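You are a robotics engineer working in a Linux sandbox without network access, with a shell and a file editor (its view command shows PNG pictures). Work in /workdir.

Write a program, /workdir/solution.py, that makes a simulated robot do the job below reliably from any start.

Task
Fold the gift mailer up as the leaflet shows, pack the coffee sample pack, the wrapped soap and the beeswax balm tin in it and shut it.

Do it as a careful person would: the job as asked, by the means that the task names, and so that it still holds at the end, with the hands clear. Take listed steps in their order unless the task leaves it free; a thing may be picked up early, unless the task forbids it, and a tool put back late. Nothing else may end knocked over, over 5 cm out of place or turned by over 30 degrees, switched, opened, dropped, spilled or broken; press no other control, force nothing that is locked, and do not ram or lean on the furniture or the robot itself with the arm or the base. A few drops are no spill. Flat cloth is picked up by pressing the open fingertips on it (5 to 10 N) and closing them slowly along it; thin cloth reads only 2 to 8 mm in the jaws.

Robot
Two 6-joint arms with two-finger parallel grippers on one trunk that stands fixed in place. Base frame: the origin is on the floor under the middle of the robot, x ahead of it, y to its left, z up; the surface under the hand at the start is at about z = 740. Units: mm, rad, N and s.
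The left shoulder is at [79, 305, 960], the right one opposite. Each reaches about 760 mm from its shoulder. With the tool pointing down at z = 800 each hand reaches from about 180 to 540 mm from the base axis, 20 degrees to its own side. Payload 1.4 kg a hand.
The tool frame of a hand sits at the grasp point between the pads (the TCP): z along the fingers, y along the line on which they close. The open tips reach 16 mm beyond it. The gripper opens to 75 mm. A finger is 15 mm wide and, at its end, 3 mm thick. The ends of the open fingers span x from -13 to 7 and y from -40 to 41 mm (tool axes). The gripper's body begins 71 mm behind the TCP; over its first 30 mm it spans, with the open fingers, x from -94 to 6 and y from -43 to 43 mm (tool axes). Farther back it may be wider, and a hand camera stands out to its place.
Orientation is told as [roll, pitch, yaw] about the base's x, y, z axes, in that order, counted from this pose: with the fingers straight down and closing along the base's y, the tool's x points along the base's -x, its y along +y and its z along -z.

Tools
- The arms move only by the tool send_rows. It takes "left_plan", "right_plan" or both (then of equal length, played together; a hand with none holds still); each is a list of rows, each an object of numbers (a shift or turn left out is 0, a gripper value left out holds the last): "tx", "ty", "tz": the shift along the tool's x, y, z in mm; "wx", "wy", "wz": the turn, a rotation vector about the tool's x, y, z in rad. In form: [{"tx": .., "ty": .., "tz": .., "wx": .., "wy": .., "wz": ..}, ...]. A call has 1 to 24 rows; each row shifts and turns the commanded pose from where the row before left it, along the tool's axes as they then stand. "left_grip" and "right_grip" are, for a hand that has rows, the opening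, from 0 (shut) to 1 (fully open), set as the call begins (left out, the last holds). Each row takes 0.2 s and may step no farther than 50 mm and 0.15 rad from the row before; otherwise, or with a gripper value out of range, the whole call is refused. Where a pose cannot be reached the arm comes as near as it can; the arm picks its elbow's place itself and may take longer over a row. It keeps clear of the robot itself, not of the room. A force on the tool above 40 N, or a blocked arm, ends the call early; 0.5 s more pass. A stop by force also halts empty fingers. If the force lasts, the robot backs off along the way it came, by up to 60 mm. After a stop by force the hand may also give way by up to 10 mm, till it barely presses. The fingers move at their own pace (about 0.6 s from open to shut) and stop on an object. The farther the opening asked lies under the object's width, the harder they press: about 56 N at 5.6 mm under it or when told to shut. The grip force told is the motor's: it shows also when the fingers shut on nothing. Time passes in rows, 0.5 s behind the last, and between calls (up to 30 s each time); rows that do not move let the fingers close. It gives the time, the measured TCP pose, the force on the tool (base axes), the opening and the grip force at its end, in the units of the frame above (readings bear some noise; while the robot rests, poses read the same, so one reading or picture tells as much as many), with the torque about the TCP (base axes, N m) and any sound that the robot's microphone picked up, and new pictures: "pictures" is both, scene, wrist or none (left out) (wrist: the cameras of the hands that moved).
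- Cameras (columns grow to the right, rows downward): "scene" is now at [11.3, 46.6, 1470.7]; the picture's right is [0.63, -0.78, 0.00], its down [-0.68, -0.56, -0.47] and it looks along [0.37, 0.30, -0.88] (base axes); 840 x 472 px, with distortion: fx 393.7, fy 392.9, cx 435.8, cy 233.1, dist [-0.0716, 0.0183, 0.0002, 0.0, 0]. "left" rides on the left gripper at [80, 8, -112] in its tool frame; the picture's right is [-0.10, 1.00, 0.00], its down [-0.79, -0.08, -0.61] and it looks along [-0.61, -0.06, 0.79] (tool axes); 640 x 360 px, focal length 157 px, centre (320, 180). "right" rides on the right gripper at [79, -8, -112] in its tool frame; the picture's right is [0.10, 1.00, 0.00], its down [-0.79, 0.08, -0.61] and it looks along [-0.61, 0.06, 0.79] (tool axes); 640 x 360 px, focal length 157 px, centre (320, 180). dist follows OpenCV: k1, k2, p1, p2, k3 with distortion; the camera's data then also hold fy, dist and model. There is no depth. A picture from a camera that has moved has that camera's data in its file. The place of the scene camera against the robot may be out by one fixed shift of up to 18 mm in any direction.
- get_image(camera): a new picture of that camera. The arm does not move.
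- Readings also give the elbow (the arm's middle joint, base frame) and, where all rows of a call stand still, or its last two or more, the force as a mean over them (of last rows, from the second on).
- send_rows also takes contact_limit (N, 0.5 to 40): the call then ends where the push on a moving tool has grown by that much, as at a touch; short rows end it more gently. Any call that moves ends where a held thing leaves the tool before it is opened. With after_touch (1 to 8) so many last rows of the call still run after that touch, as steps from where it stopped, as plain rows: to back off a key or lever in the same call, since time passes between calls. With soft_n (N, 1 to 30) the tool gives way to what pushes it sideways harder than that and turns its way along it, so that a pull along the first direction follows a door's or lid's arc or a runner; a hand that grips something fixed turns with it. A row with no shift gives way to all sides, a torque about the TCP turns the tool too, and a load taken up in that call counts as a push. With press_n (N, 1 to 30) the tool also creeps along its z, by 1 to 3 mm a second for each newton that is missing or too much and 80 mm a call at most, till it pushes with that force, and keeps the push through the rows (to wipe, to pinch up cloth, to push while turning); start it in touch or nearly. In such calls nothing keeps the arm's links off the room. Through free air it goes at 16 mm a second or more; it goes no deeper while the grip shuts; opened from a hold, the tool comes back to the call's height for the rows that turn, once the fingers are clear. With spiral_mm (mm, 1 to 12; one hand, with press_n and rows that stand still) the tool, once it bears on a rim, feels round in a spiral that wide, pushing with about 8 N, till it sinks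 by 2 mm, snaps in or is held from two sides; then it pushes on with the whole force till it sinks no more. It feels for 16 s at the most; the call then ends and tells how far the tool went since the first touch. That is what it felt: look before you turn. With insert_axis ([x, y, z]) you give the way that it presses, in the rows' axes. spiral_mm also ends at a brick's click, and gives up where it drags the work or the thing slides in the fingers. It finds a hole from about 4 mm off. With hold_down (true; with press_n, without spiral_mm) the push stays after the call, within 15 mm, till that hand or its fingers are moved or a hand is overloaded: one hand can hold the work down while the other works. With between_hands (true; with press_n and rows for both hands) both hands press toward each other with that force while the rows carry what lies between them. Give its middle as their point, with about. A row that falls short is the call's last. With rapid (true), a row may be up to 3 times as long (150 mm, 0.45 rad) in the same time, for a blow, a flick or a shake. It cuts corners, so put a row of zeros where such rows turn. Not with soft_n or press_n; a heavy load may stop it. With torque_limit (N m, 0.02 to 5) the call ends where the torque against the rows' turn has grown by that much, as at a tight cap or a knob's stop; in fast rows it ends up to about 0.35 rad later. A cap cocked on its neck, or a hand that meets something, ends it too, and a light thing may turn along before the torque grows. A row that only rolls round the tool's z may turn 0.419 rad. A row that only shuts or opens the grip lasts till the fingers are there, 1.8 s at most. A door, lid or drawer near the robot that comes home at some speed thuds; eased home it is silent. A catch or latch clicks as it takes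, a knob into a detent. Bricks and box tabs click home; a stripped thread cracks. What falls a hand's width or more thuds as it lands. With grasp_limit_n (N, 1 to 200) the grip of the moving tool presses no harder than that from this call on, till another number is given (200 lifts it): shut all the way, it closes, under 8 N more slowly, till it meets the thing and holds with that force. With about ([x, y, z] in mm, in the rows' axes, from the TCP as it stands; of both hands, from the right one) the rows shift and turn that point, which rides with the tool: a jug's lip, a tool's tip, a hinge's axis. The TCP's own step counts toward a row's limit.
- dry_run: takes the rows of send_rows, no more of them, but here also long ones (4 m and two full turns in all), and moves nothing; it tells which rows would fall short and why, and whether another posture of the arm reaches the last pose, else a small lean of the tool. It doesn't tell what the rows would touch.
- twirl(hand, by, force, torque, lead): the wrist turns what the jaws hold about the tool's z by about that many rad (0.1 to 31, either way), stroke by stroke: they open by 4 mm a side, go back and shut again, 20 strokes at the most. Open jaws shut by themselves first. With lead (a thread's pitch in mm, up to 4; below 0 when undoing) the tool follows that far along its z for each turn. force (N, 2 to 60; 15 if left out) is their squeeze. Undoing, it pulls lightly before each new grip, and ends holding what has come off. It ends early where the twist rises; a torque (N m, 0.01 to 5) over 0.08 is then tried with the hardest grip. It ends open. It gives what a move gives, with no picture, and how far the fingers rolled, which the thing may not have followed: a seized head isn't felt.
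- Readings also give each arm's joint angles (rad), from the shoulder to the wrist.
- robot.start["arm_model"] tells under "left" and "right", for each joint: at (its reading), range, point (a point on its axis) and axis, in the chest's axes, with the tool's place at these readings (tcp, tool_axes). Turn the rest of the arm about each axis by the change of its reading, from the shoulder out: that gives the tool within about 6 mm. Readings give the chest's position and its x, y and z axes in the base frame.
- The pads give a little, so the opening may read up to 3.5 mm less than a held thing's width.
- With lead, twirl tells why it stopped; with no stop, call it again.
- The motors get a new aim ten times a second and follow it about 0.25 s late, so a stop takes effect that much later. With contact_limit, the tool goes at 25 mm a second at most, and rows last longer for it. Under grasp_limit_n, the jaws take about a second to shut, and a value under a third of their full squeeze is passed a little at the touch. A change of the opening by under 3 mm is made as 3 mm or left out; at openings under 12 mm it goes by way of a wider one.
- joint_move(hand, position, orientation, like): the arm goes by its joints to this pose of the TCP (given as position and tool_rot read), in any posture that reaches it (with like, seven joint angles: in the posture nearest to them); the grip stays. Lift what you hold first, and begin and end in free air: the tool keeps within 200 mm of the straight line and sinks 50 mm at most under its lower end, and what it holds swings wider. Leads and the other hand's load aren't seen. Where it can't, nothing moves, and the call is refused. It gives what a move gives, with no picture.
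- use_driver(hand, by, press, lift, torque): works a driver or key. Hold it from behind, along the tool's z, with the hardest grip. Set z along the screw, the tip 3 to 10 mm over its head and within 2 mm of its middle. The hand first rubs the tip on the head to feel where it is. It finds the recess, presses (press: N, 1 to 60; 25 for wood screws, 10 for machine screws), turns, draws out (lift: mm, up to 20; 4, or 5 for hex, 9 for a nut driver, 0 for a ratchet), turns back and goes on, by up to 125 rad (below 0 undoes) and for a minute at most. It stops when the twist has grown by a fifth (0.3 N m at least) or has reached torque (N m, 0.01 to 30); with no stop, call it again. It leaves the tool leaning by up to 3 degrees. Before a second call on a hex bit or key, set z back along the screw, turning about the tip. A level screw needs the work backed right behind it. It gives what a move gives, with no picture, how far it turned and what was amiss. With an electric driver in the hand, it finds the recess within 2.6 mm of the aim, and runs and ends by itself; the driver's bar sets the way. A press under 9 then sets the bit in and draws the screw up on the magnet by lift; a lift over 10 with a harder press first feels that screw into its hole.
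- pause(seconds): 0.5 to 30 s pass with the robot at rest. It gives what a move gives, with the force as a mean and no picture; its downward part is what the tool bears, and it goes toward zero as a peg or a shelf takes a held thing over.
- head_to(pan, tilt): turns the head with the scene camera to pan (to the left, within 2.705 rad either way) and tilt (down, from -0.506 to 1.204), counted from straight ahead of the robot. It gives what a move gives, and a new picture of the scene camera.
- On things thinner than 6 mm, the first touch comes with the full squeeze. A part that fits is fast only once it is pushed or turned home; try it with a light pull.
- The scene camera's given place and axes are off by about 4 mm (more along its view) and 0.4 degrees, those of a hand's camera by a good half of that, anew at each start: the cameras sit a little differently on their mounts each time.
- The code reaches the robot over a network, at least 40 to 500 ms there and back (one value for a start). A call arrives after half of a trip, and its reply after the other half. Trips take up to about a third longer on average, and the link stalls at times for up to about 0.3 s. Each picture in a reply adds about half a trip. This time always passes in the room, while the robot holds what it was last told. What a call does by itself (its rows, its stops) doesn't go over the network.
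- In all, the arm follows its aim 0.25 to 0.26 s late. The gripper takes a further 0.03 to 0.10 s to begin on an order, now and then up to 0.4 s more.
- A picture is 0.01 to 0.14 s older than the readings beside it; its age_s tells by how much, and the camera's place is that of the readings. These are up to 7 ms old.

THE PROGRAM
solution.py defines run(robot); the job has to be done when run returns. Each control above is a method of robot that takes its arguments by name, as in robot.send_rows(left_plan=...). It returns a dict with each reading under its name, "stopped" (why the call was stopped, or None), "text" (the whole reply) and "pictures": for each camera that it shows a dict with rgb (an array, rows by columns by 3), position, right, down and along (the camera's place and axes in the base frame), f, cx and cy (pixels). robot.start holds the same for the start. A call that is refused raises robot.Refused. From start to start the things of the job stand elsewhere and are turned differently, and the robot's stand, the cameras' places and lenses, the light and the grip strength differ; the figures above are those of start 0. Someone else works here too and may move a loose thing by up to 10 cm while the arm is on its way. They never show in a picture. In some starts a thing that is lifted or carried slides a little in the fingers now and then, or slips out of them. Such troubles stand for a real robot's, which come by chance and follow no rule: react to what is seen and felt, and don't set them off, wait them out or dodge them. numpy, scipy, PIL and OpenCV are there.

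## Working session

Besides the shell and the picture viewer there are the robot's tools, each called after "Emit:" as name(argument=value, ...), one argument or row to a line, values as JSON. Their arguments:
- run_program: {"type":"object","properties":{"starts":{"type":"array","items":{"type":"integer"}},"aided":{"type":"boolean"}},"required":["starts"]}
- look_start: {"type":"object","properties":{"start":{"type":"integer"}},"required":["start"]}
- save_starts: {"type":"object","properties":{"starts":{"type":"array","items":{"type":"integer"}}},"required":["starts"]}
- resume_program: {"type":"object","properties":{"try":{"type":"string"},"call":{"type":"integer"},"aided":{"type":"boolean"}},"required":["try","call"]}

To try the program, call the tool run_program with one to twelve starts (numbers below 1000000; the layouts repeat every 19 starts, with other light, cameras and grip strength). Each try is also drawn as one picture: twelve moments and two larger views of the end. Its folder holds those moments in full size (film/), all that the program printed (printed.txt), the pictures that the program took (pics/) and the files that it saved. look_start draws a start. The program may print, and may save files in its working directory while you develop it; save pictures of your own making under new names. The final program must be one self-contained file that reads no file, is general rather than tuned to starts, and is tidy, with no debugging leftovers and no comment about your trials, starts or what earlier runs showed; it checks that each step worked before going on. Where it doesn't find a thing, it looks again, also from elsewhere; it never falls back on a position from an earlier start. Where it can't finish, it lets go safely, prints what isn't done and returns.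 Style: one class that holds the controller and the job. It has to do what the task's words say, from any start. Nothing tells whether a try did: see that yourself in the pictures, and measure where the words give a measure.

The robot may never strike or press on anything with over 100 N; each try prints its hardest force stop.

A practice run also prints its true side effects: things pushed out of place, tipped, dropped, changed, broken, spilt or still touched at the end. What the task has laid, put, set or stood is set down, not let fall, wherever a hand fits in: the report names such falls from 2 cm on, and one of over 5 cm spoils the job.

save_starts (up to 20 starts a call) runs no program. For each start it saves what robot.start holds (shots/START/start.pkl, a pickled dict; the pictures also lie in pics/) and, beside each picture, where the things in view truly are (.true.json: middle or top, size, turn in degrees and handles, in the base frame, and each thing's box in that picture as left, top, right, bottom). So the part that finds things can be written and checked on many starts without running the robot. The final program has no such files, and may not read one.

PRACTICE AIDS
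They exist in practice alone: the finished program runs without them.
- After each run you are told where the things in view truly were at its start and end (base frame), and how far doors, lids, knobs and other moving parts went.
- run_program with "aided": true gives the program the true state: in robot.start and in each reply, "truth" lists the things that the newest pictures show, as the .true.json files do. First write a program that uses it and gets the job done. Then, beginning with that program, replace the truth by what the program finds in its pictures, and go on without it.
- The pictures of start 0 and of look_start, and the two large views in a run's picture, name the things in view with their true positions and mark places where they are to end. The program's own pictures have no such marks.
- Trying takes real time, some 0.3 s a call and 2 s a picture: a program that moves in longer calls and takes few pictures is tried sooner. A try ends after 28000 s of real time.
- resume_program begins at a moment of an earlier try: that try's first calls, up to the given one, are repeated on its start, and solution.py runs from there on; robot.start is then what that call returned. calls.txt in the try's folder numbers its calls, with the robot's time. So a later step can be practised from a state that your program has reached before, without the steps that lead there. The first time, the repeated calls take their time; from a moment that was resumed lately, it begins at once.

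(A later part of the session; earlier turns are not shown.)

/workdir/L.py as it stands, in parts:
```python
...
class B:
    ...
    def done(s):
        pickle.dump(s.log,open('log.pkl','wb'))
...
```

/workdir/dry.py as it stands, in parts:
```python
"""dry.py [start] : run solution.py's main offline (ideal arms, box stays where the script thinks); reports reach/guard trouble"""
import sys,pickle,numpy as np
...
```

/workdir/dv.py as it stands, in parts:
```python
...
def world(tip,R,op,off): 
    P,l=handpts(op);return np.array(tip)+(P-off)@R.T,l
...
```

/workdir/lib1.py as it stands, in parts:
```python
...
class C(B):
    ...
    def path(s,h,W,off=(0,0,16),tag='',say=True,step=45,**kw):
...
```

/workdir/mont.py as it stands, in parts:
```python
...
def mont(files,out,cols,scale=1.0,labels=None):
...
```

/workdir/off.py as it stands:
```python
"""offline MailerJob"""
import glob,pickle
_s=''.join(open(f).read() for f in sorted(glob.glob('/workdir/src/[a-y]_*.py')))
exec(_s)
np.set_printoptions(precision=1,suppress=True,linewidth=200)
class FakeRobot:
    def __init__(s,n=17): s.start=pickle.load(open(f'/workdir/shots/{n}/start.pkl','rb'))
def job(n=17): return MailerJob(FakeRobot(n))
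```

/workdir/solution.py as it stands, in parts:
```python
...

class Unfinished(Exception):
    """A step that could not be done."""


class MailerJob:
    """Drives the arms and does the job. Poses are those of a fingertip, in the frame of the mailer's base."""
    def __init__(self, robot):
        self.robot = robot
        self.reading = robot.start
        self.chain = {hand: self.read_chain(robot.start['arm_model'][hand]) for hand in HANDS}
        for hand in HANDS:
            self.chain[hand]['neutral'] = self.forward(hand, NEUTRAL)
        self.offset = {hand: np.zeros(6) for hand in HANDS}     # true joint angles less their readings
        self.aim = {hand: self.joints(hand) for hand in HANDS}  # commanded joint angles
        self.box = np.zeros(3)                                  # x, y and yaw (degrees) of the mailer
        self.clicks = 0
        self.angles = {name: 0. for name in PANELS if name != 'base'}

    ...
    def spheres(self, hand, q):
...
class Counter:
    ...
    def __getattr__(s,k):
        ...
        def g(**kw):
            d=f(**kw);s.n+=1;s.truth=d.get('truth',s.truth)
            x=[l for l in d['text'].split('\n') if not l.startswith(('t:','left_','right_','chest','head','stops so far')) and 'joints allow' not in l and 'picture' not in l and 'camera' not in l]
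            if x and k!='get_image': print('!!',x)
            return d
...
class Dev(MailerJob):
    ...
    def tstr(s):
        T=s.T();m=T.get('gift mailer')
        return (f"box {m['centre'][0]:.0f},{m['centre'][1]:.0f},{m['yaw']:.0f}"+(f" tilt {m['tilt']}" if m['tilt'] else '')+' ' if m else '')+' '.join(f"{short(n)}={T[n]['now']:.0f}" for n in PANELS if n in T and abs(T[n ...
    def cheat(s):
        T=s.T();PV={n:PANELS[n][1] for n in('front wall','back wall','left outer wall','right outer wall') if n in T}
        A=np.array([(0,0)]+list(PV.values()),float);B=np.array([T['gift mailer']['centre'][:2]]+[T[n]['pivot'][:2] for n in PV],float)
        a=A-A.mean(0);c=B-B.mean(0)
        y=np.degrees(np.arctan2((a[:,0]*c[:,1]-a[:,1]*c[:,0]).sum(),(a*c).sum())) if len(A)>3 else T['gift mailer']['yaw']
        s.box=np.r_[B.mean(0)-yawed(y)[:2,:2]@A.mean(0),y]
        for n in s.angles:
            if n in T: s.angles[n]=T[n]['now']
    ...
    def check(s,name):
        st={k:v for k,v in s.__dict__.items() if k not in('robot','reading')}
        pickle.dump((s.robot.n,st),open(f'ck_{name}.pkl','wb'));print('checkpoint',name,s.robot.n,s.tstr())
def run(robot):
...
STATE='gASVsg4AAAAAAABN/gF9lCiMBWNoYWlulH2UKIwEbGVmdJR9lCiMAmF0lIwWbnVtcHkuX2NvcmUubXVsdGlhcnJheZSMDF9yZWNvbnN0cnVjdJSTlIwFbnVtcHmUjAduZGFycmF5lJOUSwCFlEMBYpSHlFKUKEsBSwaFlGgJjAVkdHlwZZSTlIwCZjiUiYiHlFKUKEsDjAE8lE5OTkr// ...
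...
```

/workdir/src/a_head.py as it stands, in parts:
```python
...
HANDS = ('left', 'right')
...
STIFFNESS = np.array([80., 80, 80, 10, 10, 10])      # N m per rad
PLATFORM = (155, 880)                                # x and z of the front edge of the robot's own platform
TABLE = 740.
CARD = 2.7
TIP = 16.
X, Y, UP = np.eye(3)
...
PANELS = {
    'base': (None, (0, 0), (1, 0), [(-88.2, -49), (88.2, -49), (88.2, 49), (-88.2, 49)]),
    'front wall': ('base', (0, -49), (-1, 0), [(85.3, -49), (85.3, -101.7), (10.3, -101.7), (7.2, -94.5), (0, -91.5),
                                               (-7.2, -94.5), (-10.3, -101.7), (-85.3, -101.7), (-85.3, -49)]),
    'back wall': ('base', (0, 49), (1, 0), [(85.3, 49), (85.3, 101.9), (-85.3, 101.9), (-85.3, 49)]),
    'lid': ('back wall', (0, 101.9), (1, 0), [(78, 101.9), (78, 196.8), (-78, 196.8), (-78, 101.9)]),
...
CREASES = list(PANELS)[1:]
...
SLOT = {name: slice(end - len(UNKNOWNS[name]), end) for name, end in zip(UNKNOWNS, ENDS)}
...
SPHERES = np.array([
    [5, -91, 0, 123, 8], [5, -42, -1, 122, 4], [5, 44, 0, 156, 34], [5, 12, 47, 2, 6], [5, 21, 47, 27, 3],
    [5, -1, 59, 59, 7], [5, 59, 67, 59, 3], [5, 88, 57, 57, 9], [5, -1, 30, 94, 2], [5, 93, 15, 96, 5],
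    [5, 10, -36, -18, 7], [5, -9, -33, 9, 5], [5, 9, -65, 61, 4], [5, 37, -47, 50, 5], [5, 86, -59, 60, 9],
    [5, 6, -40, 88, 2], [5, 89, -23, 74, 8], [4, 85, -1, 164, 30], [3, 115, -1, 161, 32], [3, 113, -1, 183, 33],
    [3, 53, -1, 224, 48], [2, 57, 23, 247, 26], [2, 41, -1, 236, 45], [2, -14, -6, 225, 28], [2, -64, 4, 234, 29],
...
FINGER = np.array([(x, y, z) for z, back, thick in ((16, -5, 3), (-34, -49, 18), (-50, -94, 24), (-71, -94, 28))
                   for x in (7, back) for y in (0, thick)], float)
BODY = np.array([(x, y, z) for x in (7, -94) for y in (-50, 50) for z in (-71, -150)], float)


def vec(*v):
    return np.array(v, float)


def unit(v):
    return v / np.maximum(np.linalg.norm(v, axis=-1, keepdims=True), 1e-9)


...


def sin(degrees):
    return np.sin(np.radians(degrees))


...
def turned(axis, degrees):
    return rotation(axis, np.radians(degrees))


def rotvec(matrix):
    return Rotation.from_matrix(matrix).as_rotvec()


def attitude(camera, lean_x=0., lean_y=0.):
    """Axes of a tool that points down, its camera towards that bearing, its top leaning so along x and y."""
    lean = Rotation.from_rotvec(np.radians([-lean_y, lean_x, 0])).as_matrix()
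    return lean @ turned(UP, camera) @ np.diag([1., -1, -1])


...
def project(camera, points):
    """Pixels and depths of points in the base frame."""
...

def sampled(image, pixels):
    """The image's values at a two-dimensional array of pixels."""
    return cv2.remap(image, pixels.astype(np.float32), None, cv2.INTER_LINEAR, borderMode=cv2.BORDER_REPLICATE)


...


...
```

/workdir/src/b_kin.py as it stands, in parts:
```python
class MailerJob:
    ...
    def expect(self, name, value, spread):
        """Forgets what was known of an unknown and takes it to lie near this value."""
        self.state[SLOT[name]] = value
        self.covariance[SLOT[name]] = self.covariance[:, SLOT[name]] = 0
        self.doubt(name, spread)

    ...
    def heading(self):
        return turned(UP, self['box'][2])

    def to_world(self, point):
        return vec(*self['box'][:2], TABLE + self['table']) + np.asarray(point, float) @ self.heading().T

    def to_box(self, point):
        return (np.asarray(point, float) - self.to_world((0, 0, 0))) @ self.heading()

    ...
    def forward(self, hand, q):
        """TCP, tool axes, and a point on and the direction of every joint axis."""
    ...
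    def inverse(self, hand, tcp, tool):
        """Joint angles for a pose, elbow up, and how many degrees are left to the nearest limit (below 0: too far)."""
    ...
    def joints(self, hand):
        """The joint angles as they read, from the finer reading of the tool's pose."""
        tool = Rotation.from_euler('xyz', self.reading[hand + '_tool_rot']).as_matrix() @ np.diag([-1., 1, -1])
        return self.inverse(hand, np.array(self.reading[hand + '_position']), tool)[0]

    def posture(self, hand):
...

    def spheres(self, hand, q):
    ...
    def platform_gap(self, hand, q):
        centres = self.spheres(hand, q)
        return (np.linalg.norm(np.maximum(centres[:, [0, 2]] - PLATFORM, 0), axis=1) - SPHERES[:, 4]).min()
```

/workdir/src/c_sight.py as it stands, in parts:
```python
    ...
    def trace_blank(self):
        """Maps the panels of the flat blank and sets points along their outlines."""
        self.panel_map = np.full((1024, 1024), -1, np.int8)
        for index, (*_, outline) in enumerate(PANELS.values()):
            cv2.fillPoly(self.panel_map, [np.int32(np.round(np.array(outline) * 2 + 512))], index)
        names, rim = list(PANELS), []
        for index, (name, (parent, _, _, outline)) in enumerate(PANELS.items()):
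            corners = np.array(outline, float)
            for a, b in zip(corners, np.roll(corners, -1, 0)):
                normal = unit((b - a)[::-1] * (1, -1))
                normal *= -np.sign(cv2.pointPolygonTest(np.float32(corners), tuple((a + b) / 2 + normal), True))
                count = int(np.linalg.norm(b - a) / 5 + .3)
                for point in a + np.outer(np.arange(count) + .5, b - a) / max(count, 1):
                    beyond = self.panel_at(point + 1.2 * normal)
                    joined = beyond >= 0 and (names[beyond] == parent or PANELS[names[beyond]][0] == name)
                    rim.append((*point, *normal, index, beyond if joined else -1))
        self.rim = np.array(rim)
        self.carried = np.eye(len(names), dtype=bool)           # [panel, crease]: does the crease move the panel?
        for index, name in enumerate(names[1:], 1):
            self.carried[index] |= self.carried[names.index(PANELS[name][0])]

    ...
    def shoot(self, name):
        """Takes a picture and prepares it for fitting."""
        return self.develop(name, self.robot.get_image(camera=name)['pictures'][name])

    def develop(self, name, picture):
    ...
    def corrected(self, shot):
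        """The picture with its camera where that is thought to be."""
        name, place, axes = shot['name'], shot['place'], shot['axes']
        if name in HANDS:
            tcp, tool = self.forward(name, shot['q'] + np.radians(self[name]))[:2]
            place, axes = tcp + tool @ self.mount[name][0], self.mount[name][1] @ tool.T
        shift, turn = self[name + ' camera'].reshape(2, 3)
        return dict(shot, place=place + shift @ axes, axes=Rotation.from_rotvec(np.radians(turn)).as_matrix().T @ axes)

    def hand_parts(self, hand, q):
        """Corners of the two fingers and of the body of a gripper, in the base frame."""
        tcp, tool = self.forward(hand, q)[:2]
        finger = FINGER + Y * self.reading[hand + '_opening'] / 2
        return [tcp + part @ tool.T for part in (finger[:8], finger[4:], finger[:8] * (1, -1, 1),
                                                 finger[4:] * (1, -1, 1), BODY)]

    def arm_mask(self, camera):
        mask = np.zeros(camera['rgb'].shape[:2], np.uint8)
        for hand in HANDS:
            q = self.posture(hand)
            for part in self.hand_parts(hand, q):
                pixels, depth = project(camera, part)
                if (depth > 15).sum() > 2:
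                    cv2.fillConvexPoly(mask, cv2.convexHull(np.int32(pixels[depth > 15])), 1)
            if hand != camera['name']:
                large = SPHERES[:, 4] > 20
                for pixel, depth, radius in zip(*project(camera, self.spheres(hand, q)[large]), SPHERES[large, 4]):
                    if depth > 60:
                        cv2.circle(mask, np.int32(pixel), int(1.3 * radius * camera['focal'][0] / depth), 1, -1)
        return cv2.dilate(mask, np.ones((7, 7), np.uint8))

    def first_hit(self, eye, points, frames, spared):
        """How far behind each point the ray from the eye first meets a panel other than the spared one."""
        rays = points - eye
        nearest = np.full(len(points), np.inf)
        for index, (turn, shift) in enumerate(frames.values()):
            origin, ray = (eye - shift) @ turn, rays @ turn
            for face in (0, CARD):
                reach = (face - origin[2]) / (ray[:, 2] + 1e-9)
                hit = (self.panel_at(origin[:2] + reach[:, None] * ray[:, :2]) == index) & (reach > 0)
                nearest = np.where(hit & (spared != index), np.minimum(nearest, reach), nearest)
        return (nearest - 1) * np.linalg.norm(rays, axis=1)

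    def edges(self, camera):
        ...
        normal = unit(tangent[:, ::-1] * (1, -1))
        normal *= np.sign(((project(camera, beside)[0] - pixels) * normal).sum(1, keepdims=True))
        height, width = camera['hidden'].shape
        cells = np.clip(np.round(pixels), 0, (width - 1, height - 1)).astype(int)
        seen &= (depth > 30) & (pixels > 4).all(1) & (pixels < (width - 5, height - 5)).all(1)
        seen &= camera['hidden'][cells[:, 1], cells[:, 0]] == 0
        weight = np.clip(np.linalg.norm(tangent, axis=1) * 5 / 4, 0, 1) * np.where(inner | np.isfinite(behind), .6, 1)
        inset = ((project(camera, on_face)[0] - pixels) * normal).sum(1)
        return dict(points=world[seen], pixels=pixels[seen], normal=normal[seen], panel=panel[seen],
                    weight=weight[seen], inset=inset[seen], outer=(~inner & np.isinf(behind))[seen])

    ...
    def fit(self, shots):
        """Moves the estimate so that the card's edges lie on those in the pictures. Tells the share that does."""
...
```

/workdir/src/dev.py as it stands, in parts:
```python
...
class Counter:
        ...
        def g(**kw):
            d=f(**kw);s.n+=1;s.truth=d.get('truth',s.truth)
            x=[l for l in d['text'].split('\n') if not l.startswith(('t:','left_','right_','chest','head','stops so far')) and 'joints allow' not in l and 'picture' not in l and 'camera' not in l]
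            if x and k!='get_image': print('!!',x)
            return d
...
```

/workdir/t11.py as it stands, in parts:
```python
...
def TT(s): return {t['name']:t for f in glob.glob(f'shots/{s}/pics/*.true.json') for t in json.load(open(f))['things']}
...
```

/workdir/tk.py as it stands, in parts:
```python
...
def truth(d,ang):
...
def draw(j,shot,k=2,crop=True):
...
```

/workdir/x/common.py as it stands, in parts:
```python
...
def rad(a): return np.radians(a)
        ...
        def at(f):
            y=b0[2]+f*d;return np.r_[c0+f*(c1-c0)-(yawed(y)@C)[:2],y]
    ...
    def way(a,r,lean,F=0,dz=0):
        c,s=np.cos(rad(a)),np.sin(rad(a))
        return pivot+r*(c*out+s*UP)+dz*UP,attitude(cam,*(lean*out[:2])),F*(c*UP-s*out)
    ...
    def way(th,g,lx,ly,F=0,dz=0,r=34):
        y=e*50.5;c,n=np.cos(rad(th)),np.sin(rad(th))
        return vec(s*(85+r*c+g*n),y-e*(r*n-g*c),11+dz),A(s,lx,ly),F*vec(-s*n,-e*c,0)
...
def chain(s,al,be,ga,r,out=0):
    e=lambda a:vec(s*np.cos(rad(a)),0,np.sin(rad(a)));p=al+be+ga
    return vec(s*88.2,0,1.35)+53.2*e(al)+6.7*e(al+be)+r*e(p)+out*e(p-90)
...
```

View /workdir/start0/pics/000_scene.png

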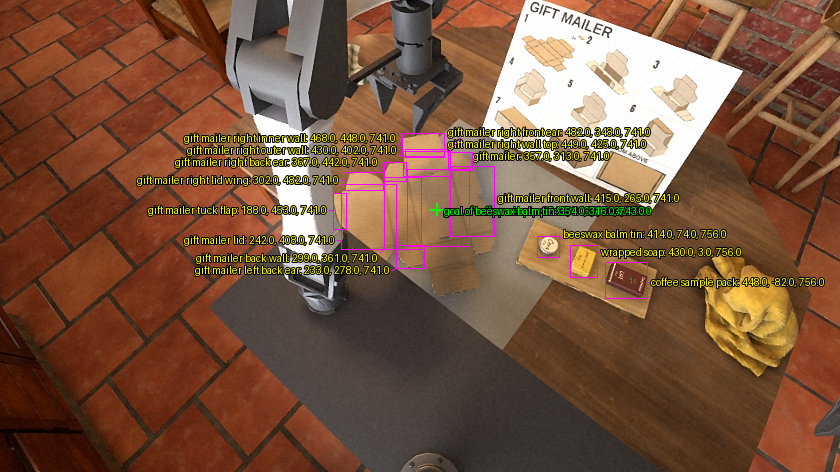

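```bash
cd /workdir && cat > src/e_motion.py <<'EOF'

    # ---- Moving

    def tip(self, hand, pad=0.):
        """Where the fingertip truly is; pad is its distance from the middle, along the tool's y."""
        tcp, tool = self.forward(hand, self.posture(hand))[:2]
        return self.to_box(tcp + tool @ vec(0, pad, TIP))

    def tool(self, hand):
        return self.heading().T @ self.forward(hand, self.posture(hand))[1]

    def levers(self, hand, q, point):
        """How a point on the tool moves for each joint's turn, in the mailer's axes."""
        _, _, pivots, axes = self.forward(hand, q)
        return np.cross(axes, self.to_world(point) - pivots) @ self.heading(), axes

    def spring(self, hand, point):
        """The soft arm's stiffness at a point on the tool, as a matrix."""
        levers = self.levers(hand, self.posture(hand), point)[0]
        return np.linalg.inv(levers.T @ (levers / STIFFNESS[:, None]) / 1000)

    def command(self, hand, point, tool, force=(0, 0, 0), pad=0.):
        """The joint command under which the soft arm has its fingertip at the point while it pushes with the force,
        and the room that this leaves to the arm's limits and to the platform."""
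        tool = self.heading() @ tool
        q, room = self.inverse(hand, self.to_world(point) - tool @ vec(0, pad, TIP), tool)
        levers, axes = self.levers(hand, q, point)
        give = levers @ vec(*force) / 1000 / STIFFNESS
        excess = max(np.linalg.norm(give @ levers) / 120, np.linalg.norm(give @ axes) / .34)
        q = q - np.radians(self[hand]) + give / max(excess, 1)      # a larger lag would count as a blocked arm
        limits = self.chain[hand]['limits']
        to_limits = np.degrees(np.minimum(q - limits[:, 0], limits[:, 1] - q).min())
        return q, min(room, to_limits, (self.platform_gap(hand, q) - 10) / 2)

    def solve(self, hand, *way, pad=0.):
        q, room = self.command(hand, *way, pad=pad)
        if room < 0:
            raise Setback(f'the {hand} hand cannot reach {np.round(self.to_world(way[0]))}')
        return q

    def play(self, paths, step=40., grips=None, **options):
        """Takes the hands together through lists of joint commands; grips are openings in mm."""
        length = max(map(len, paths.values()))
        goals = [{hand: path[min(index, len(path) - 1)] for hand, path in paths.items()} for index in range(length)]
        options.update({hand + '_grip': float(opening) / 75 for hand, opening in (grips or {}).items()})
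        stops = 0
        while goals:
            plans, ends = self.rows(goals, step)
            self.send(**{hand + '_plan': plan[:24] for hand, plan in plans.items()}, **options)
            if self.reading['stopped'] or 'out of reach' in self.reading['text']:
                stops += 1 if 'held thing' in str(self.reading['stopped']) else 3
                self.aim.update({hand: self.joints(hand) for hand in paths})
                if stops > 5:
                    raise Setback('an arm was stopped')
                goals = goals[np.argmin([sum(np.abs(q - self.aim[h]).sum() for h, q in g.items()) for g in goals]):]
            else:
                reached, self.aim = ends[:24][-1][0], {**self.aim, **ends[:24][-1][1]}
                goals = goals[reached:]

    def rows(self, goals, step):
        """Rows for each hand and, for each row, how many goals are reached by then and the commands at its end."""
        plans, ends, last = {hand: [] for hand in goals[0]}, [], self.aim
        for index, goal in enumerate(goals):
            count = max(self.rows_needed(hand, last[hand], q, step) for hand, q in goal.items())
            lines = {hand: np.linspace(last[hand], q, count + 1) for hand, q in goal.items()}
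            for hand, line in lines.items():
                poses = [self.forward(hand, q)[:2] for q in line]
                for (here, tool), (there, next_tool) in zip(poses, poses[1:]):
                    values = np.r_[tool.T @ (there - here), rotvec(tool.T @ next_tool)]
                    plans[hand].append(dict(zip(('tx', 'ty', 'tz', 'wx', 'wy', 'wz'), map(float, values))))
            ends += [(index + k // count, {hand: line[k] for hand, line in lines.items()}) for k in range(1, count + 1)]
            last = goal
        return plans, ends

    def rows_needed(self, hand, start, goal, step):
        poses = [self.forward(hand, q)[:2] for q in np.linspace(start, goal, 7)]
        need = max(max(np.linalg.norm(b[0] - a[0]) / step, np.linalg.norm(rotvec(a[1].T @ b[1])) / .14)
                   for a, b in zip(poses, poses[1:]))
        return max(1, int(np.ceil(6 * need)))

    def move(self, hand, *ways, pad=0., grip=None, **options):
        """One hand goes through ways of (point, tool axes[, force])."""
        self.play({hand: [self.solve(hand, *way, pad=pad) for way in ways]},
                  grips=None if grip is None else {hand: grip}, **options)

    def steer(self, hand, point, tool, force=(0, 0, 0), pad=0., within=1.5, most=3., tries=3, **options):
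        """Goes to a pose, then makes up for what the soft arm falls short by, with so many newtons at most."""
        extra = np.zeros(3)
        for _ in range(tries):
            self.move(hand, (point, tool, force + extra), pad=pad, **options)
            error = point - self.tip(hand, pad)
            if np.linalg.norm(error) < within:
                break
            extra = capped(extra + self.spring(hand, point) @ error, most)
        return error

    def grip(self, hand, opening, limit=200):
        """Opens or shuts the fingers while the arm rests. Tells the opening reached."""
        self.send(**{hand + '_plan': [{}] * 3, hand + '_grip': opening / 75}, grasp_limit_n=limit)
        return self.reading[hand + '_opening']

    def send(self, **call):
        self.note(self.robot.send_rows(**call))

    def wait(self, seconds):
        self.note(self.robot.pause(seconds=seconds))

    def note(self, reply):
        self.reading = reply
        self.clicks += reply['text'].count('click')
        if reply['stopped']:
            self.aim = {hand: self.joints(hand) for hand in HANDS}

    def park(self, *hands):
        """Takes the hands out of the scene camera's view of the work."""
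        self.play({hand: [self.inverse(hand, *PARKED[hand])[0]] for hand in hands or HANDS})
EOF
python - <<'EOF'
import re
p='/workdir/src/a_head.py';s=open(p).read()
s=s.replace('''def sin(degrees):''','''def capped(v, most):
    return v * min(1, most / max(np.linalg.norm(v), 1e-9))


def sin(degrees):''')
s=s.replace('''class Unfinished(Exception):
    """A step that could not be done."""''','''PARKED = {'left': (vec(230, 540, 1010), attitude(225, -12, -12)),
          'right': (vec(230, -520, 1010), attitude(135, -12, 12))}


class Setback(Exception):
    """Something went wrong; the step may be tried again."""''')
open(p,'w').write(s)
p='/workdir/src/b_kin.py';s=open(p).read()
s=s.replace('''    def misreading(self, hand, q):
        """What has to be added to the joints' readings to get their true angles, in rad."""
        return np.radians(self[hand])

    def posture(self, hand):
        q = self.joints(hand)
        return q + self.misreading(hand, q)
''','''    def posture(self, hand):
        """The joint angles as they truly are."""
        return self.joints(hand) + np.radians(self[hand])
''')
open(p,'w').write(s)
p='/workdir/src/c_sight.py';s=open(p).read()
s=s.replace("self.misreading(name, shot['q'])","np.radians(self[name])").replace("self.misreading(name, camera['q'])","np.radians(self[name])")
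open(p,'w').write(s)
EOF
python - <<'EOF'
import sys;sys.path.insert(0,'/workdir')
from off import *
j=job(0)
for h in HANDS:
    q,r=j.inverse(h,*PARKED[h]);print(h,np.degrees(q),r,j.platform_gap(h,q), np.degrees(j.chain[h]['limits']).T)
import json
from t11 import TT
for s in range(19):
    T=TT(s);b=[t for n,t in T.items() if 'board' in n]
    st=pickle.load(open(f'shots/{s}/start.pkl','rb'))
    print(s,[(x['name'],x['centre'],x['yaw'],x['size']) for x in b],[(n[:4],T[n]['centre'][:2],T[n]['yaw']) for n in('coffee sample pack','wrapped soap','beeswax balm tin') if n in T], st['left_position'],st['right_position'])
EOF
```

```text
left [-54.9  -0.9  98.1  66.1  87.1  -9.5] 21.947987530600233 138.16928642765194 [[-148.  -88.    2.  -88.    2. -118.]
 [ 173.  118.  175.   88.  178.  118.]]
right [-52.5  -4.4 101.5  66.1  87.8  -7.2] 21.901076851618456 123.34378739854432 [[-148.  -88.    2.  -88.    2. -118.]
 [ 173.  118.  175.   88.  178.  118.]]
0 [] [('coff', [448.0, -82.0], -168.0), ('wrap', [430.0, 3.0], -168.0), ('bees', [414.0, 74.0], -168.0)] [354.0, 394.4, 953.6] [305.9, -377.0, 950.7]
1 [] [('coff', [460.0, -103.0], -82.0), ('wrap', [374.0, -114.0], -82.0), ('bees', [302.0, -124.0], -82.0)] [334.1, 210.9, 953.2] [263.3, -68.3, 1003.8]
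2 [('goods board', [400.0, -187.0, 744.0], -2.0, [110.0, 260.0, 8.0])] [('coff', [403.0, -112.0], -2.0), ('wrap', [400.0, -199.0], -2.0), ('bees', [398.0, -272.0], -2.0)] [317.6, 100.4, 953.2] [318.9, -109.8, 952.4]
3 [] [('coff', [562.0, -87.0], -76.0), ('wrap', [477.0, -108.0], -76.0), ('bees', [407.0, -126.0], -76.0)] [354.0, 177.0, 953.5] [276.9, -443.0, 951.4]
4 [('goods board', [319.0, -158.0, 744.0], -178.0, [110.0, 260.0, 8.0])] [('coff', [321.0, -233.0], -178.0), ('wrap', [318.0, -146.0], -178.0), ('bees', [316.0, -73.0], -178.0)] [357.2, 168.1, 957.7] [305.8, -123.6, 953.8]
5 [('goods board', [443.0, -237.0, 744.0], -87.0, [110.0, 260.0, 8.0])] [('coff', [518.0, -233.0], -87.0), ('wrap', [431.0, -237.0], -87.0), ('bees', [358.0, -241.0], -87.0)] [326.6, 78.6, 953.1] [358.6, -165.9, 953.4]
6 [] [('coff', [626.0, -140.0], -88.0), ('wrap', [539.0, -143.0], -88.0), ('bees', [466.0, -146.0], -88.0)] [296.2, 153.0, 979.6] [333.2, -511.3, 953.9]
7 [] [('coff', [616.0, -164.0], -118.0), ('wrap', [539.0, -123.0], -118.0), ('bees', [475.0, -89.0], -118.0)] [315.2, 113.6, 952.5] [264.1, -455.6, 974.7]
8 [] [('coff', [405.0, -133.0], 83.0), ('wrap', [491.0, -144.0], 83.0), ('bees', [563.0, -153.0], 83.0)] [287.8, 171.7, 1010.3] [346.1, -502.9, 955.0]
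9 [('goods board', [400.0, -173.0, 744.0], -117.0, [110.0, 260.0, 8.0])] [('coff', [467.0, -207.0], -117.0), ('wrap', [390.0, -167.0], -117.0), ('bees', [325.0, -134.0], -117.0)] [261.1, 77.2, 996.1] [306.9, -134.2, 953.7]
10 [] [('coff', [421.0, -87.0], 103.0), ('wrap', [506.0, -68.0], 103.0), ('bees', [577.0, -52.0], 103.0)] [332.1, 213.5, 997.8] [292.0, -416.0, 980.8]
11 [] [('coff', [495.0, -70.0], 128.0), ('wrap', [563.0, -17.0], 128.0), ('bees', [621.0, 28.0], 128.0)] [293.6, 265.8, 1017.5] [300.4, -389.7, 949.7]
12 [] [('coff', [513.0, -255.0], -101.0), ('wrap', [428.0, -239.0], -101.0), ('bees', [356.0, -225.0], -101.0)] [268.2, 48.6, 954.3] [266.1, -583.8, 954.1]
13 [('goods board', [382.0, -285.0, 744.0], 91.0, [110.0, 260.0, 8.0])] [('coff', [307.0, -287.0], 91.0), ('wrap', [394.0, -285.0], 91.0), ('bees', [467.0, -283.0], 91.0)] [274.5, -4.2, 954.4] [311.8, -242.2, 953.6]
14 [] [('coff', [441.0, -227.0], -120.0), ('wrap', [365.0, -183.0], -120.0), ('bees', [302.0, -147.0], -120.0)] [352.5, 181.7, 953.4] [308.0, -129.3, 1011.3]
15 [('goods board', [383.0, -190.0, 744.0], -83.0, [110.0, 260.0, 8.0])] [('coff', [457.0, -180.0], -83.0), ('wrap', [371.0, -191.0], -83.0), ('bees', [298.0, -200.0], -83.0)] [261.1, 84.0, 991.5] [306.2, -132.7, 991.6]
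16 [('goods board', [404.0, -210.0, 744.0], -86.0, [110.0, 260.0, 8.0])] [('coff', [479.0, -204.0], -86.0), ('wrap', [392.0, -211.0], -86.0), ('bees', [319.0, -217.0], -86.0)] [323.0, 81.2, 953.7] [341.1, -199.9, 953.3]
17 [('goods board', [363.0, -139.0, 744.0], -81.0, [110.0, 260.0, 8.0])] [('coff', [437.0, -128.0], -81.0), ('wrap', [351.0, -141.0], -81.0), ('bees', [279.0, -152.0], -81.0)] [251.6, 109.2, 1021.0] [297.8, -151.4, 990.6]
18 [('goods board', [314.0, -66.0, 744.0], 152.0, [110.0, 260.0, 8.0])] [('coff', [279.0, -133.0], 152.0), ('wrap', [319.0, -56.0], 152.0), ('bees', [353.0, 9.0], 152.0)] [288.9, 271.1, 953.4] [272.5, -14.9, 953.5]
```

```bash
cd /workdir && cat > src/d_find.py <<'EOF'

    # ---- Finding things

    def chart(self, camera, centre, reach, step):
        """A picture's tones on a level square round the centre, rows along x, and where the picture shows them."""
        ticks = np.arange(-reach, reach + 1) * step
        pixels, depth = project(camera, centre + ticks[:, None, None] * X + ticks[:, None] * Y)
        shown = cv2.remap(1 - camera['hidden'], np.float32(pixels), None, cv2.INTER_NEAREST) * (depth > 30)
        return sampled(camera['tones'], pixels), shown

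    def search_mailer(self, shot, yaws, radius):
        """Slides the mailer's outline over the scene picture at these yaws and fits it at the best places."""
        step, half = 3., 88
        state, covariance = self.state.copy(), self.covariance.copy()
        camera, centre = self.corrected(shot), self.to_world((0, 0, CARD))
        tones, shown = self.chart(camera, centre, half + int(radius / step), step)
        slope = ((cv2.Sobel(tones, -1, 0, 1) + 1j * cv2.Sobel(tones, -1, 1, 0)) ** 2).sum(2) / 64
        size = np.sqrt(np.abs(slope))
        slope *= cv2.erode(shown, np.ones((3, 3))) / (size + 1e-6) / (size + .04)
        feature = cv2.GaussianBlur(np.float32(np.dstack([slope.real, slope.imag])), (0, 0), 1.3)
        guesses = []
        for yaw in yaws:
            self.state[SLOT['box']] = *centre[:2], yaw
            edges = self.edges(dict(camera, hidden=0 * camera['hidden']))
            low = edges['points'][:, 2] < TABLE + 70
            here, ahead = ((onto(camera, points[low], centre[2]) - centre)[:, :2]
                           for points in (edges['points'], edges['points'] + edges['along']))
            cells = np.clip(np.round(here / step).astype(int) + half, 0, 2 * half)
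            normal = (unit(ahead - here) @ (1j, -1)) ** 2 * edges['weight'][low]
            template = np.zeros((2 * half + 1, 2 * half + 1, 2), np.float32)
            np.add.at(template, tuple(cells.T), np.c_[normal.real, normal.imag])
            score, place = peak(cv2.matchTemplate(feature, template, cv2.TM_CCORR))
            guesses.append((score, *(centre[:2] + step * place), yaw))
        guesses, fits = np.array(sorted(guesses, reverse=True))[:, 1:], []
        while len(guesses) and len(fits) < 3:
            self.state, self.covariance = state.copy(), covariance.copy()
            self.expect('box', guesses[0], (6, 6, 3))
            fits.append((self.fit([shot]), self.state, self.covariance))
            guesses = guesses[np.linalg.norm(guesses - guesses[0], axis=1) > 15]
        share, self.state, self.covariance = max(fits, key=lambda fit: fit[0])
        return share
EOF
python - <<'EOF'
p='/workdir/src/a_head.py';s=open(p).read()
s=s.replace('''def sampled(image''','''def onto(camera, points, height):
    """Where the camera's rays through the points meet the level plane at that height."""
    rays = points - camera['place']
    return camera['place'] + rays * (height - camera['place'][2]) / np.minimum(rays[..., 2:], -1)


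def peak(scores):
    """The highest of a square array's values, and its place counted from the middle."""
    index = np.unravel_index(scores.argmax(), scores.shape)
    return scores[index], np.array(index) - len(scores) // 2


def sampled(image''')
open(p,'w').write(s)
p='/workdir/src/c_sight.py';s=open(p).read()
s=s.replace("return dict(points=world[seen], pixels","return dict(points=world[seen], along=(ahead - world)[seen], pixels")
open(p,'w').write(s)
EOF
cat > t12.py <<'EOF'
from tk import *
from t11 import TT
ims=[]
for s in range(19):
    j=job(s);m=TT(s)['gift mailer'];j.expect('box',(380,180,0),1);t0=time.time()
    sh=j.develop('scene',j.reading['pictures']['scene'])
    q=j.search_mailer(sh,np.arange(-180,180,4),300)
    print(s,round(q,2),j['box']-[*m['centre'][:2],m['yaw']],j['scene camera'],round(time.time()-t0,1))
    ims.append(draw(j,sh,1))
mont(ims,'v/a.png',4,.62)
EOF
python t12.py
```

```text
0 0.77 [11.56 23.83 -0.06] [-0.31 -0.31 14.96 -0.13 -0.01 -0.02] 0.9
1 0.8 [15.06 22.57 -0.08] [-2.89 -1.3   8.08  0.06  0.09 -0.01] 0.8
2 0.94 [-6.22 -2.44  0.29] [ 1.56 -0.44 -4.15 -0.03 -0.01  0.01] 0.8
3 0.98 [-0.15 -5.57  0.76] [ 0.83 -2.01  1.78 -0.02  0.12  0.01] 0.9
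4 0.95 [ 4.24  8.61 -0.33] [-0.96 -0.33  3.22 -0.09  0.06 -0.03] 0.9
5 0.87 [  4.06 -12.07  -0.41] [-0.45  0.88 -3.19 -0.01 -0.02 -0.03] 0.8
6 0.92 [-6.76 -7.88  0.56] [ 0.9   1.5   6.07  0.01 -0.02  0.02] 0.8
7 0.99 [ 1.33  7.08 -0.24] [ 0.13  0.9   0.03 -0.   -0.03  0.03] 0.8
8 0.94 [11.96  1.76 -0.11] [ 0.19 -1.89  1.58  0.08  0.01  0.04] 0.9
9 0.91 [-7.81  4.02  0.36] [ 0.09 -0.5  -1.73 -0.02 -0.01  0.03] 0.9
10 0.97 [-10.84  11.38   0.13] [-1.42  0.57  1.8  -0.04  0.08 -0.05] 0.9
11 0.98 [-7.07  4.53 -0.49] [-0.51 -0.12  4.58 -0.06  0.04  0.03] 0.9
12 0.89 [-8.47  8.12 -0.11] [ 0.39 -0.98 -4.95  0.05  0.02 -0.01] 0.9
13 0.97 [2.11 0.95 0.4 ] [-0.95  0.91  8.76 -0.07  0.03 -0.02] 0.9
14 0.95 [ 5.77  8.1  -0.31] [ 0.69 -1.15  3.88 -0.02  0.09 -0.04] 0.9
15 0.95 [-3.31 -8.24  0.29] [-0.61  0.46  2.35 -0.06  0.01 -0.02] 0.9
16 0.7 [23.16  0.06 -0.14] [-2.75 -0.02 10.14 -0.06  0.04 -0.05] 0.9
17 0.92 [-2.48  2.07 -0.23] [ 0.15 -0.09  2.28 -0.03  0.02 -0.02] 0.9
18 0.57 [14.64  9.74  0.15] [-1.77 -0.9   8.01 -0.01  0.09 -0.06] 0.9
```

View /workdir/v/a.png

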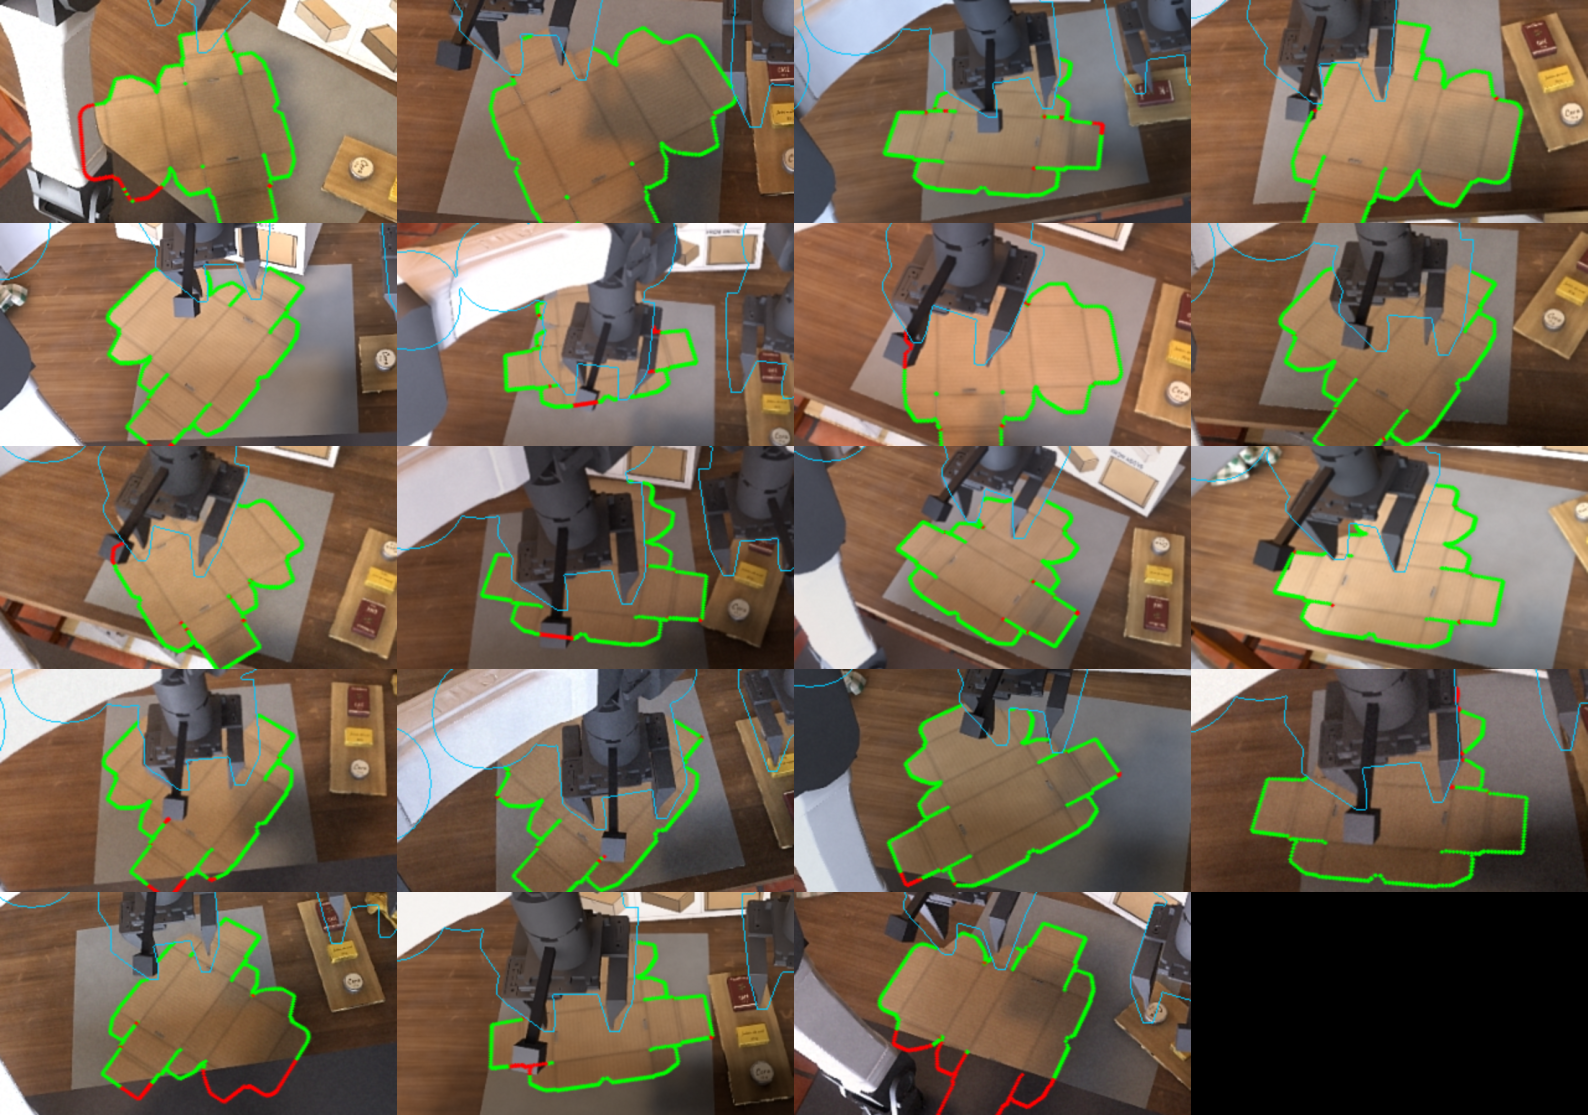

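```bash
cd /workdir && python - <<'EOF'
p='/workdir/src/a_head.py';s=open(p).read()
s=s.replace('''BODY = np.array([(x, y, z) for x in (7, -94) for y in (-50, 50) for z in (-71, -150)], float)''','''BODY = np.array([(x, y, z) for x in (7, -94) for y in (-50, 50) for z in (-71, -150)], float)
BRACKET = np.array([(x, y, z) for x in (7, 105) for y in (-28, 28) for z in (-85, -140)], float)''')
open(p,'w').write(s)
p='/workdir/src/c_sight.py';s=open(p).read()
a=s.index('    def hand_parts');b=s.index('    def first_hit')
s=s[:a]+'''    def arm_mask(self, camera):
        """Where the robot itself shows in a picture."""
        mask = np.zeros(camera['rgb'].shape[:2], np.uint8)
        parts = [np.array([(x, y, PLATFORM[1]) for x in (0, PLATFORM[0] + 8) for y in (-380, 380)])]
        for hand in HANDS:
            q = self.posture(hand)
            tcp, tool = self.forward(hand, q)[:2]
            finger = FINGER + Y * self.reading[hand + '_opening'] / 2
            own = [finger[:8], finger[4:], finger[:8] * (1, -1, 1), finger[4:] * (1, -1, 1), BODY]
            parts += [tcp + part @ tool.T for part in own + [BRACKET] * (hand != camera['name'])]
            if hand != camera['name']:
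                large = SPHERES[:, 4] > 20
                for pixel, depth, radius in zip(*project(camera, self.spheres(hand, q)[large]), SPHERES[large, 4]):
                    if depth > 60:
                        cv2.circle(mask, np.int32(pixel), int(1.3 * radius * camera['focal'][0] / depth), 1, -1)
        for part in parts[camera['name'] in HANDS:]:
            pixels, depth = project(camera, part)
            if (depth > 15).sum() > 2:
                cv2.fillConvexPoly(mask, cv2.convexHull(np.int32(pixels[depth > 15])), 1)
        return cv2.dilate(mask, np.ones((7, 7), np.uint8))

'''+s[b:]
open(p,'w').write(s)
EOF
cat > src/dev.py <<'EOF'

import pickle, base64, time, traceback
np.set_printoptions(precision=1, suppress=True, linewidth=200)
def short(n): return ''.join(w[0] for w in n.split())
class Counter:
    def __init__(s,r,n=0): s.r=r;s.n=n;s.start=r.start;s.Refused=r.Refused;s.truth={};s.log=[];s.ways=[];s.see(r.start);s.last=None
    def see(s,d):
        s.fresh={t['name'].replace('gift mailer ',''):t for t in d.get('truth',[])};s.truth.update(s.fresh)
    def __getattr__(s,k):
        f=getattr(s.r,k)
        def g(**kw):
            d=f(**kw);s.n+=1
            if d.get('pictures'): s.see(d);s.last=d
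            x=[l for l in d['text'].split('\n') if not l.startswith(('t:','left_','right_','chest','head','stops so far')) and 'joints allow' not in l and 'picture' not in l and 'camera' not in l]
            if x and k!='get_image': print('!!',s.n,[l[:110] for l in x])
            return d
        return g
class Dev(MailerJob):
    stage=''
    def true_box(s):
        T=s.robot.fresh
        if 'gift mailer' not in T: return None
        PV={n:PANELS[n][1] for n in('front wall','back wall','left outer wall','right outer wall') if n in T}
        A=np.array([(0,0)]+list(PV.values()),float);B=np.array([T['gift mailer']['centre'][:2]]+[T[n]['pivot'][:2] for n in PV],float)
        a=A-A.mean(0);c=B-B.mean(0)
        y=np.degrees(np.arctan2((a[:,0]*c[:,1]-a[:,1]*c[:,0]).sum(),(a*c).sum())) if len(A)>3 else T['gift mailer']['yaw']
        return np.r_[B.mean(0)-turned(UP,y)[:2,:2]@A.mean(0),y]
    def tstr(s,full=False):
        b=s.true_box();T=s.robot.fresh;o=''
        if b is not None:
            e=s['box']-b;e[2]=(e[2]+180)%360-180;o=f"box {b.round()} err {e}"+(f" tilt {T['gift mailer']['tilt']}" if T['gift mailer']['tilt'] else '')
        return o+' '+' '.join(f"{short(n)}={T[n]['now']:.0f}"+(f"({s[n]:.0f})" if abs(T[n]['now']-s[n])>3 else '') for n in CREASES if n in T and (abs(T[n]['now']-s[n])>3 or full and abs(T[n]['now'])>2))
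    def shoot(s,name):
        sh=MailerJob.shoot(s,name);p=dict(s.robot.last['pictures'][name]);p['rgb']=cv2.imencode('.png',p['rgb'])[1]
        s.robot.log.append(dict(n=s.robot.n,stage=s.stage,name=name,picture=p,truth=s.robot.fresh,box=s.true_box(),state=s.state.copy(),cov=s.covariance.astype(np.float32),cast=dict(getattr(s,'cast',{})),reading={k:v for k,v in s.reading.items() if k not in('pictures','truth','arm_model')}))
        return sh
    def check(s,name):
        st={k:v for k,v in s.__dict__.items() if k not in('robot','reading','panel_map')}
        pickle.dump((s.robot.n,st),open(f'ck_{name}.pkl','wb'));print('== checkpoint',name,s.robot.n,s.tstr(True))
exec(DEVX)
def run(robot):
    if STATE:
        n,st=pickle.loads(base64.b64decode(STATE));j=Dev.__new__(Dev);j.__dict__.update(st);j.robot=Counter(robot,n);j.reading=robot.start;j.trace_blank()
    else: j=Dev(Counter(robot))
    try: main(j)
    except Exception: print(traceback.format_exc()[-900:])
    finally: pickle.dump(j.robot.log,open('log.pkl','wb'));pickle.dump(j.robot.ways,open('ways.pkl','wb'))
EOF
cat > mk.py <<'EOF'
"""mk.py exp.py [run ckname] -> dev solution.py"""
import sys,glob,base64,pickle
s=''.join(open(f).read() for f in sorted(glob.glob('src/[a-y]_*.py')))
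st=''
if len(sys.argv)>2:
    f=glob.glob(f'runs/{sys.argv[2]}*/ck_{sys.argv[3]}.pkl')[0];b=open(f,'rb').read();st=base64.b64encode(b).decode();print(f.split('/')[1],'call',pickle.loads(b)[0])
open('solution.py','w').write(s+f'\nSTATE={st!r}\n'+open('src/dev.py').read().replace('exec(DEVX)',open(sys.argv[1]).read()))
compile(open('solution.py').read(),'solution.py','exec')
EOF
mkdir -p y && cat > y/data.py <<'EOF'
def main(j):
    j.park();j.note(j.robot.head_to(pan=.25,tilt=1.05))
    j.expect('box',(380,180,0),1);q=j.search_mailer(j.shoot('scene'),np.arange(-180,180,4),300);print(round(q,2),j.tstr(),j.joints('left')-j.aim['left'])
    c=j.to_world((0,45,0))
    for h,w,R in(('left',vec(c[0]-60,c[1]+30,890),attitude(170,0,0)),('right',vec(c[0]-40,min(c[1]-150,30),890),attitude(250,-5,-10))):
        q,r=j.inverse(h,w,R)
        if r<2 or j.platform_gap(h,q)<15: print('no',h,r,j.platform_gap(h,q));continue
        j.play({h:[q]});s=j.shoot(h);print(h,round(j.fit([s]),2),j.tstr(),j[h],j['scene camera'])
        j.park(h)
    j.move('right',(j.to_box((330,-180,880)),j.heading().T@attitude(180,-10,0)));j.shoot('right')
EOF
python mk.py y/data.py
```

```text
(no output)
```

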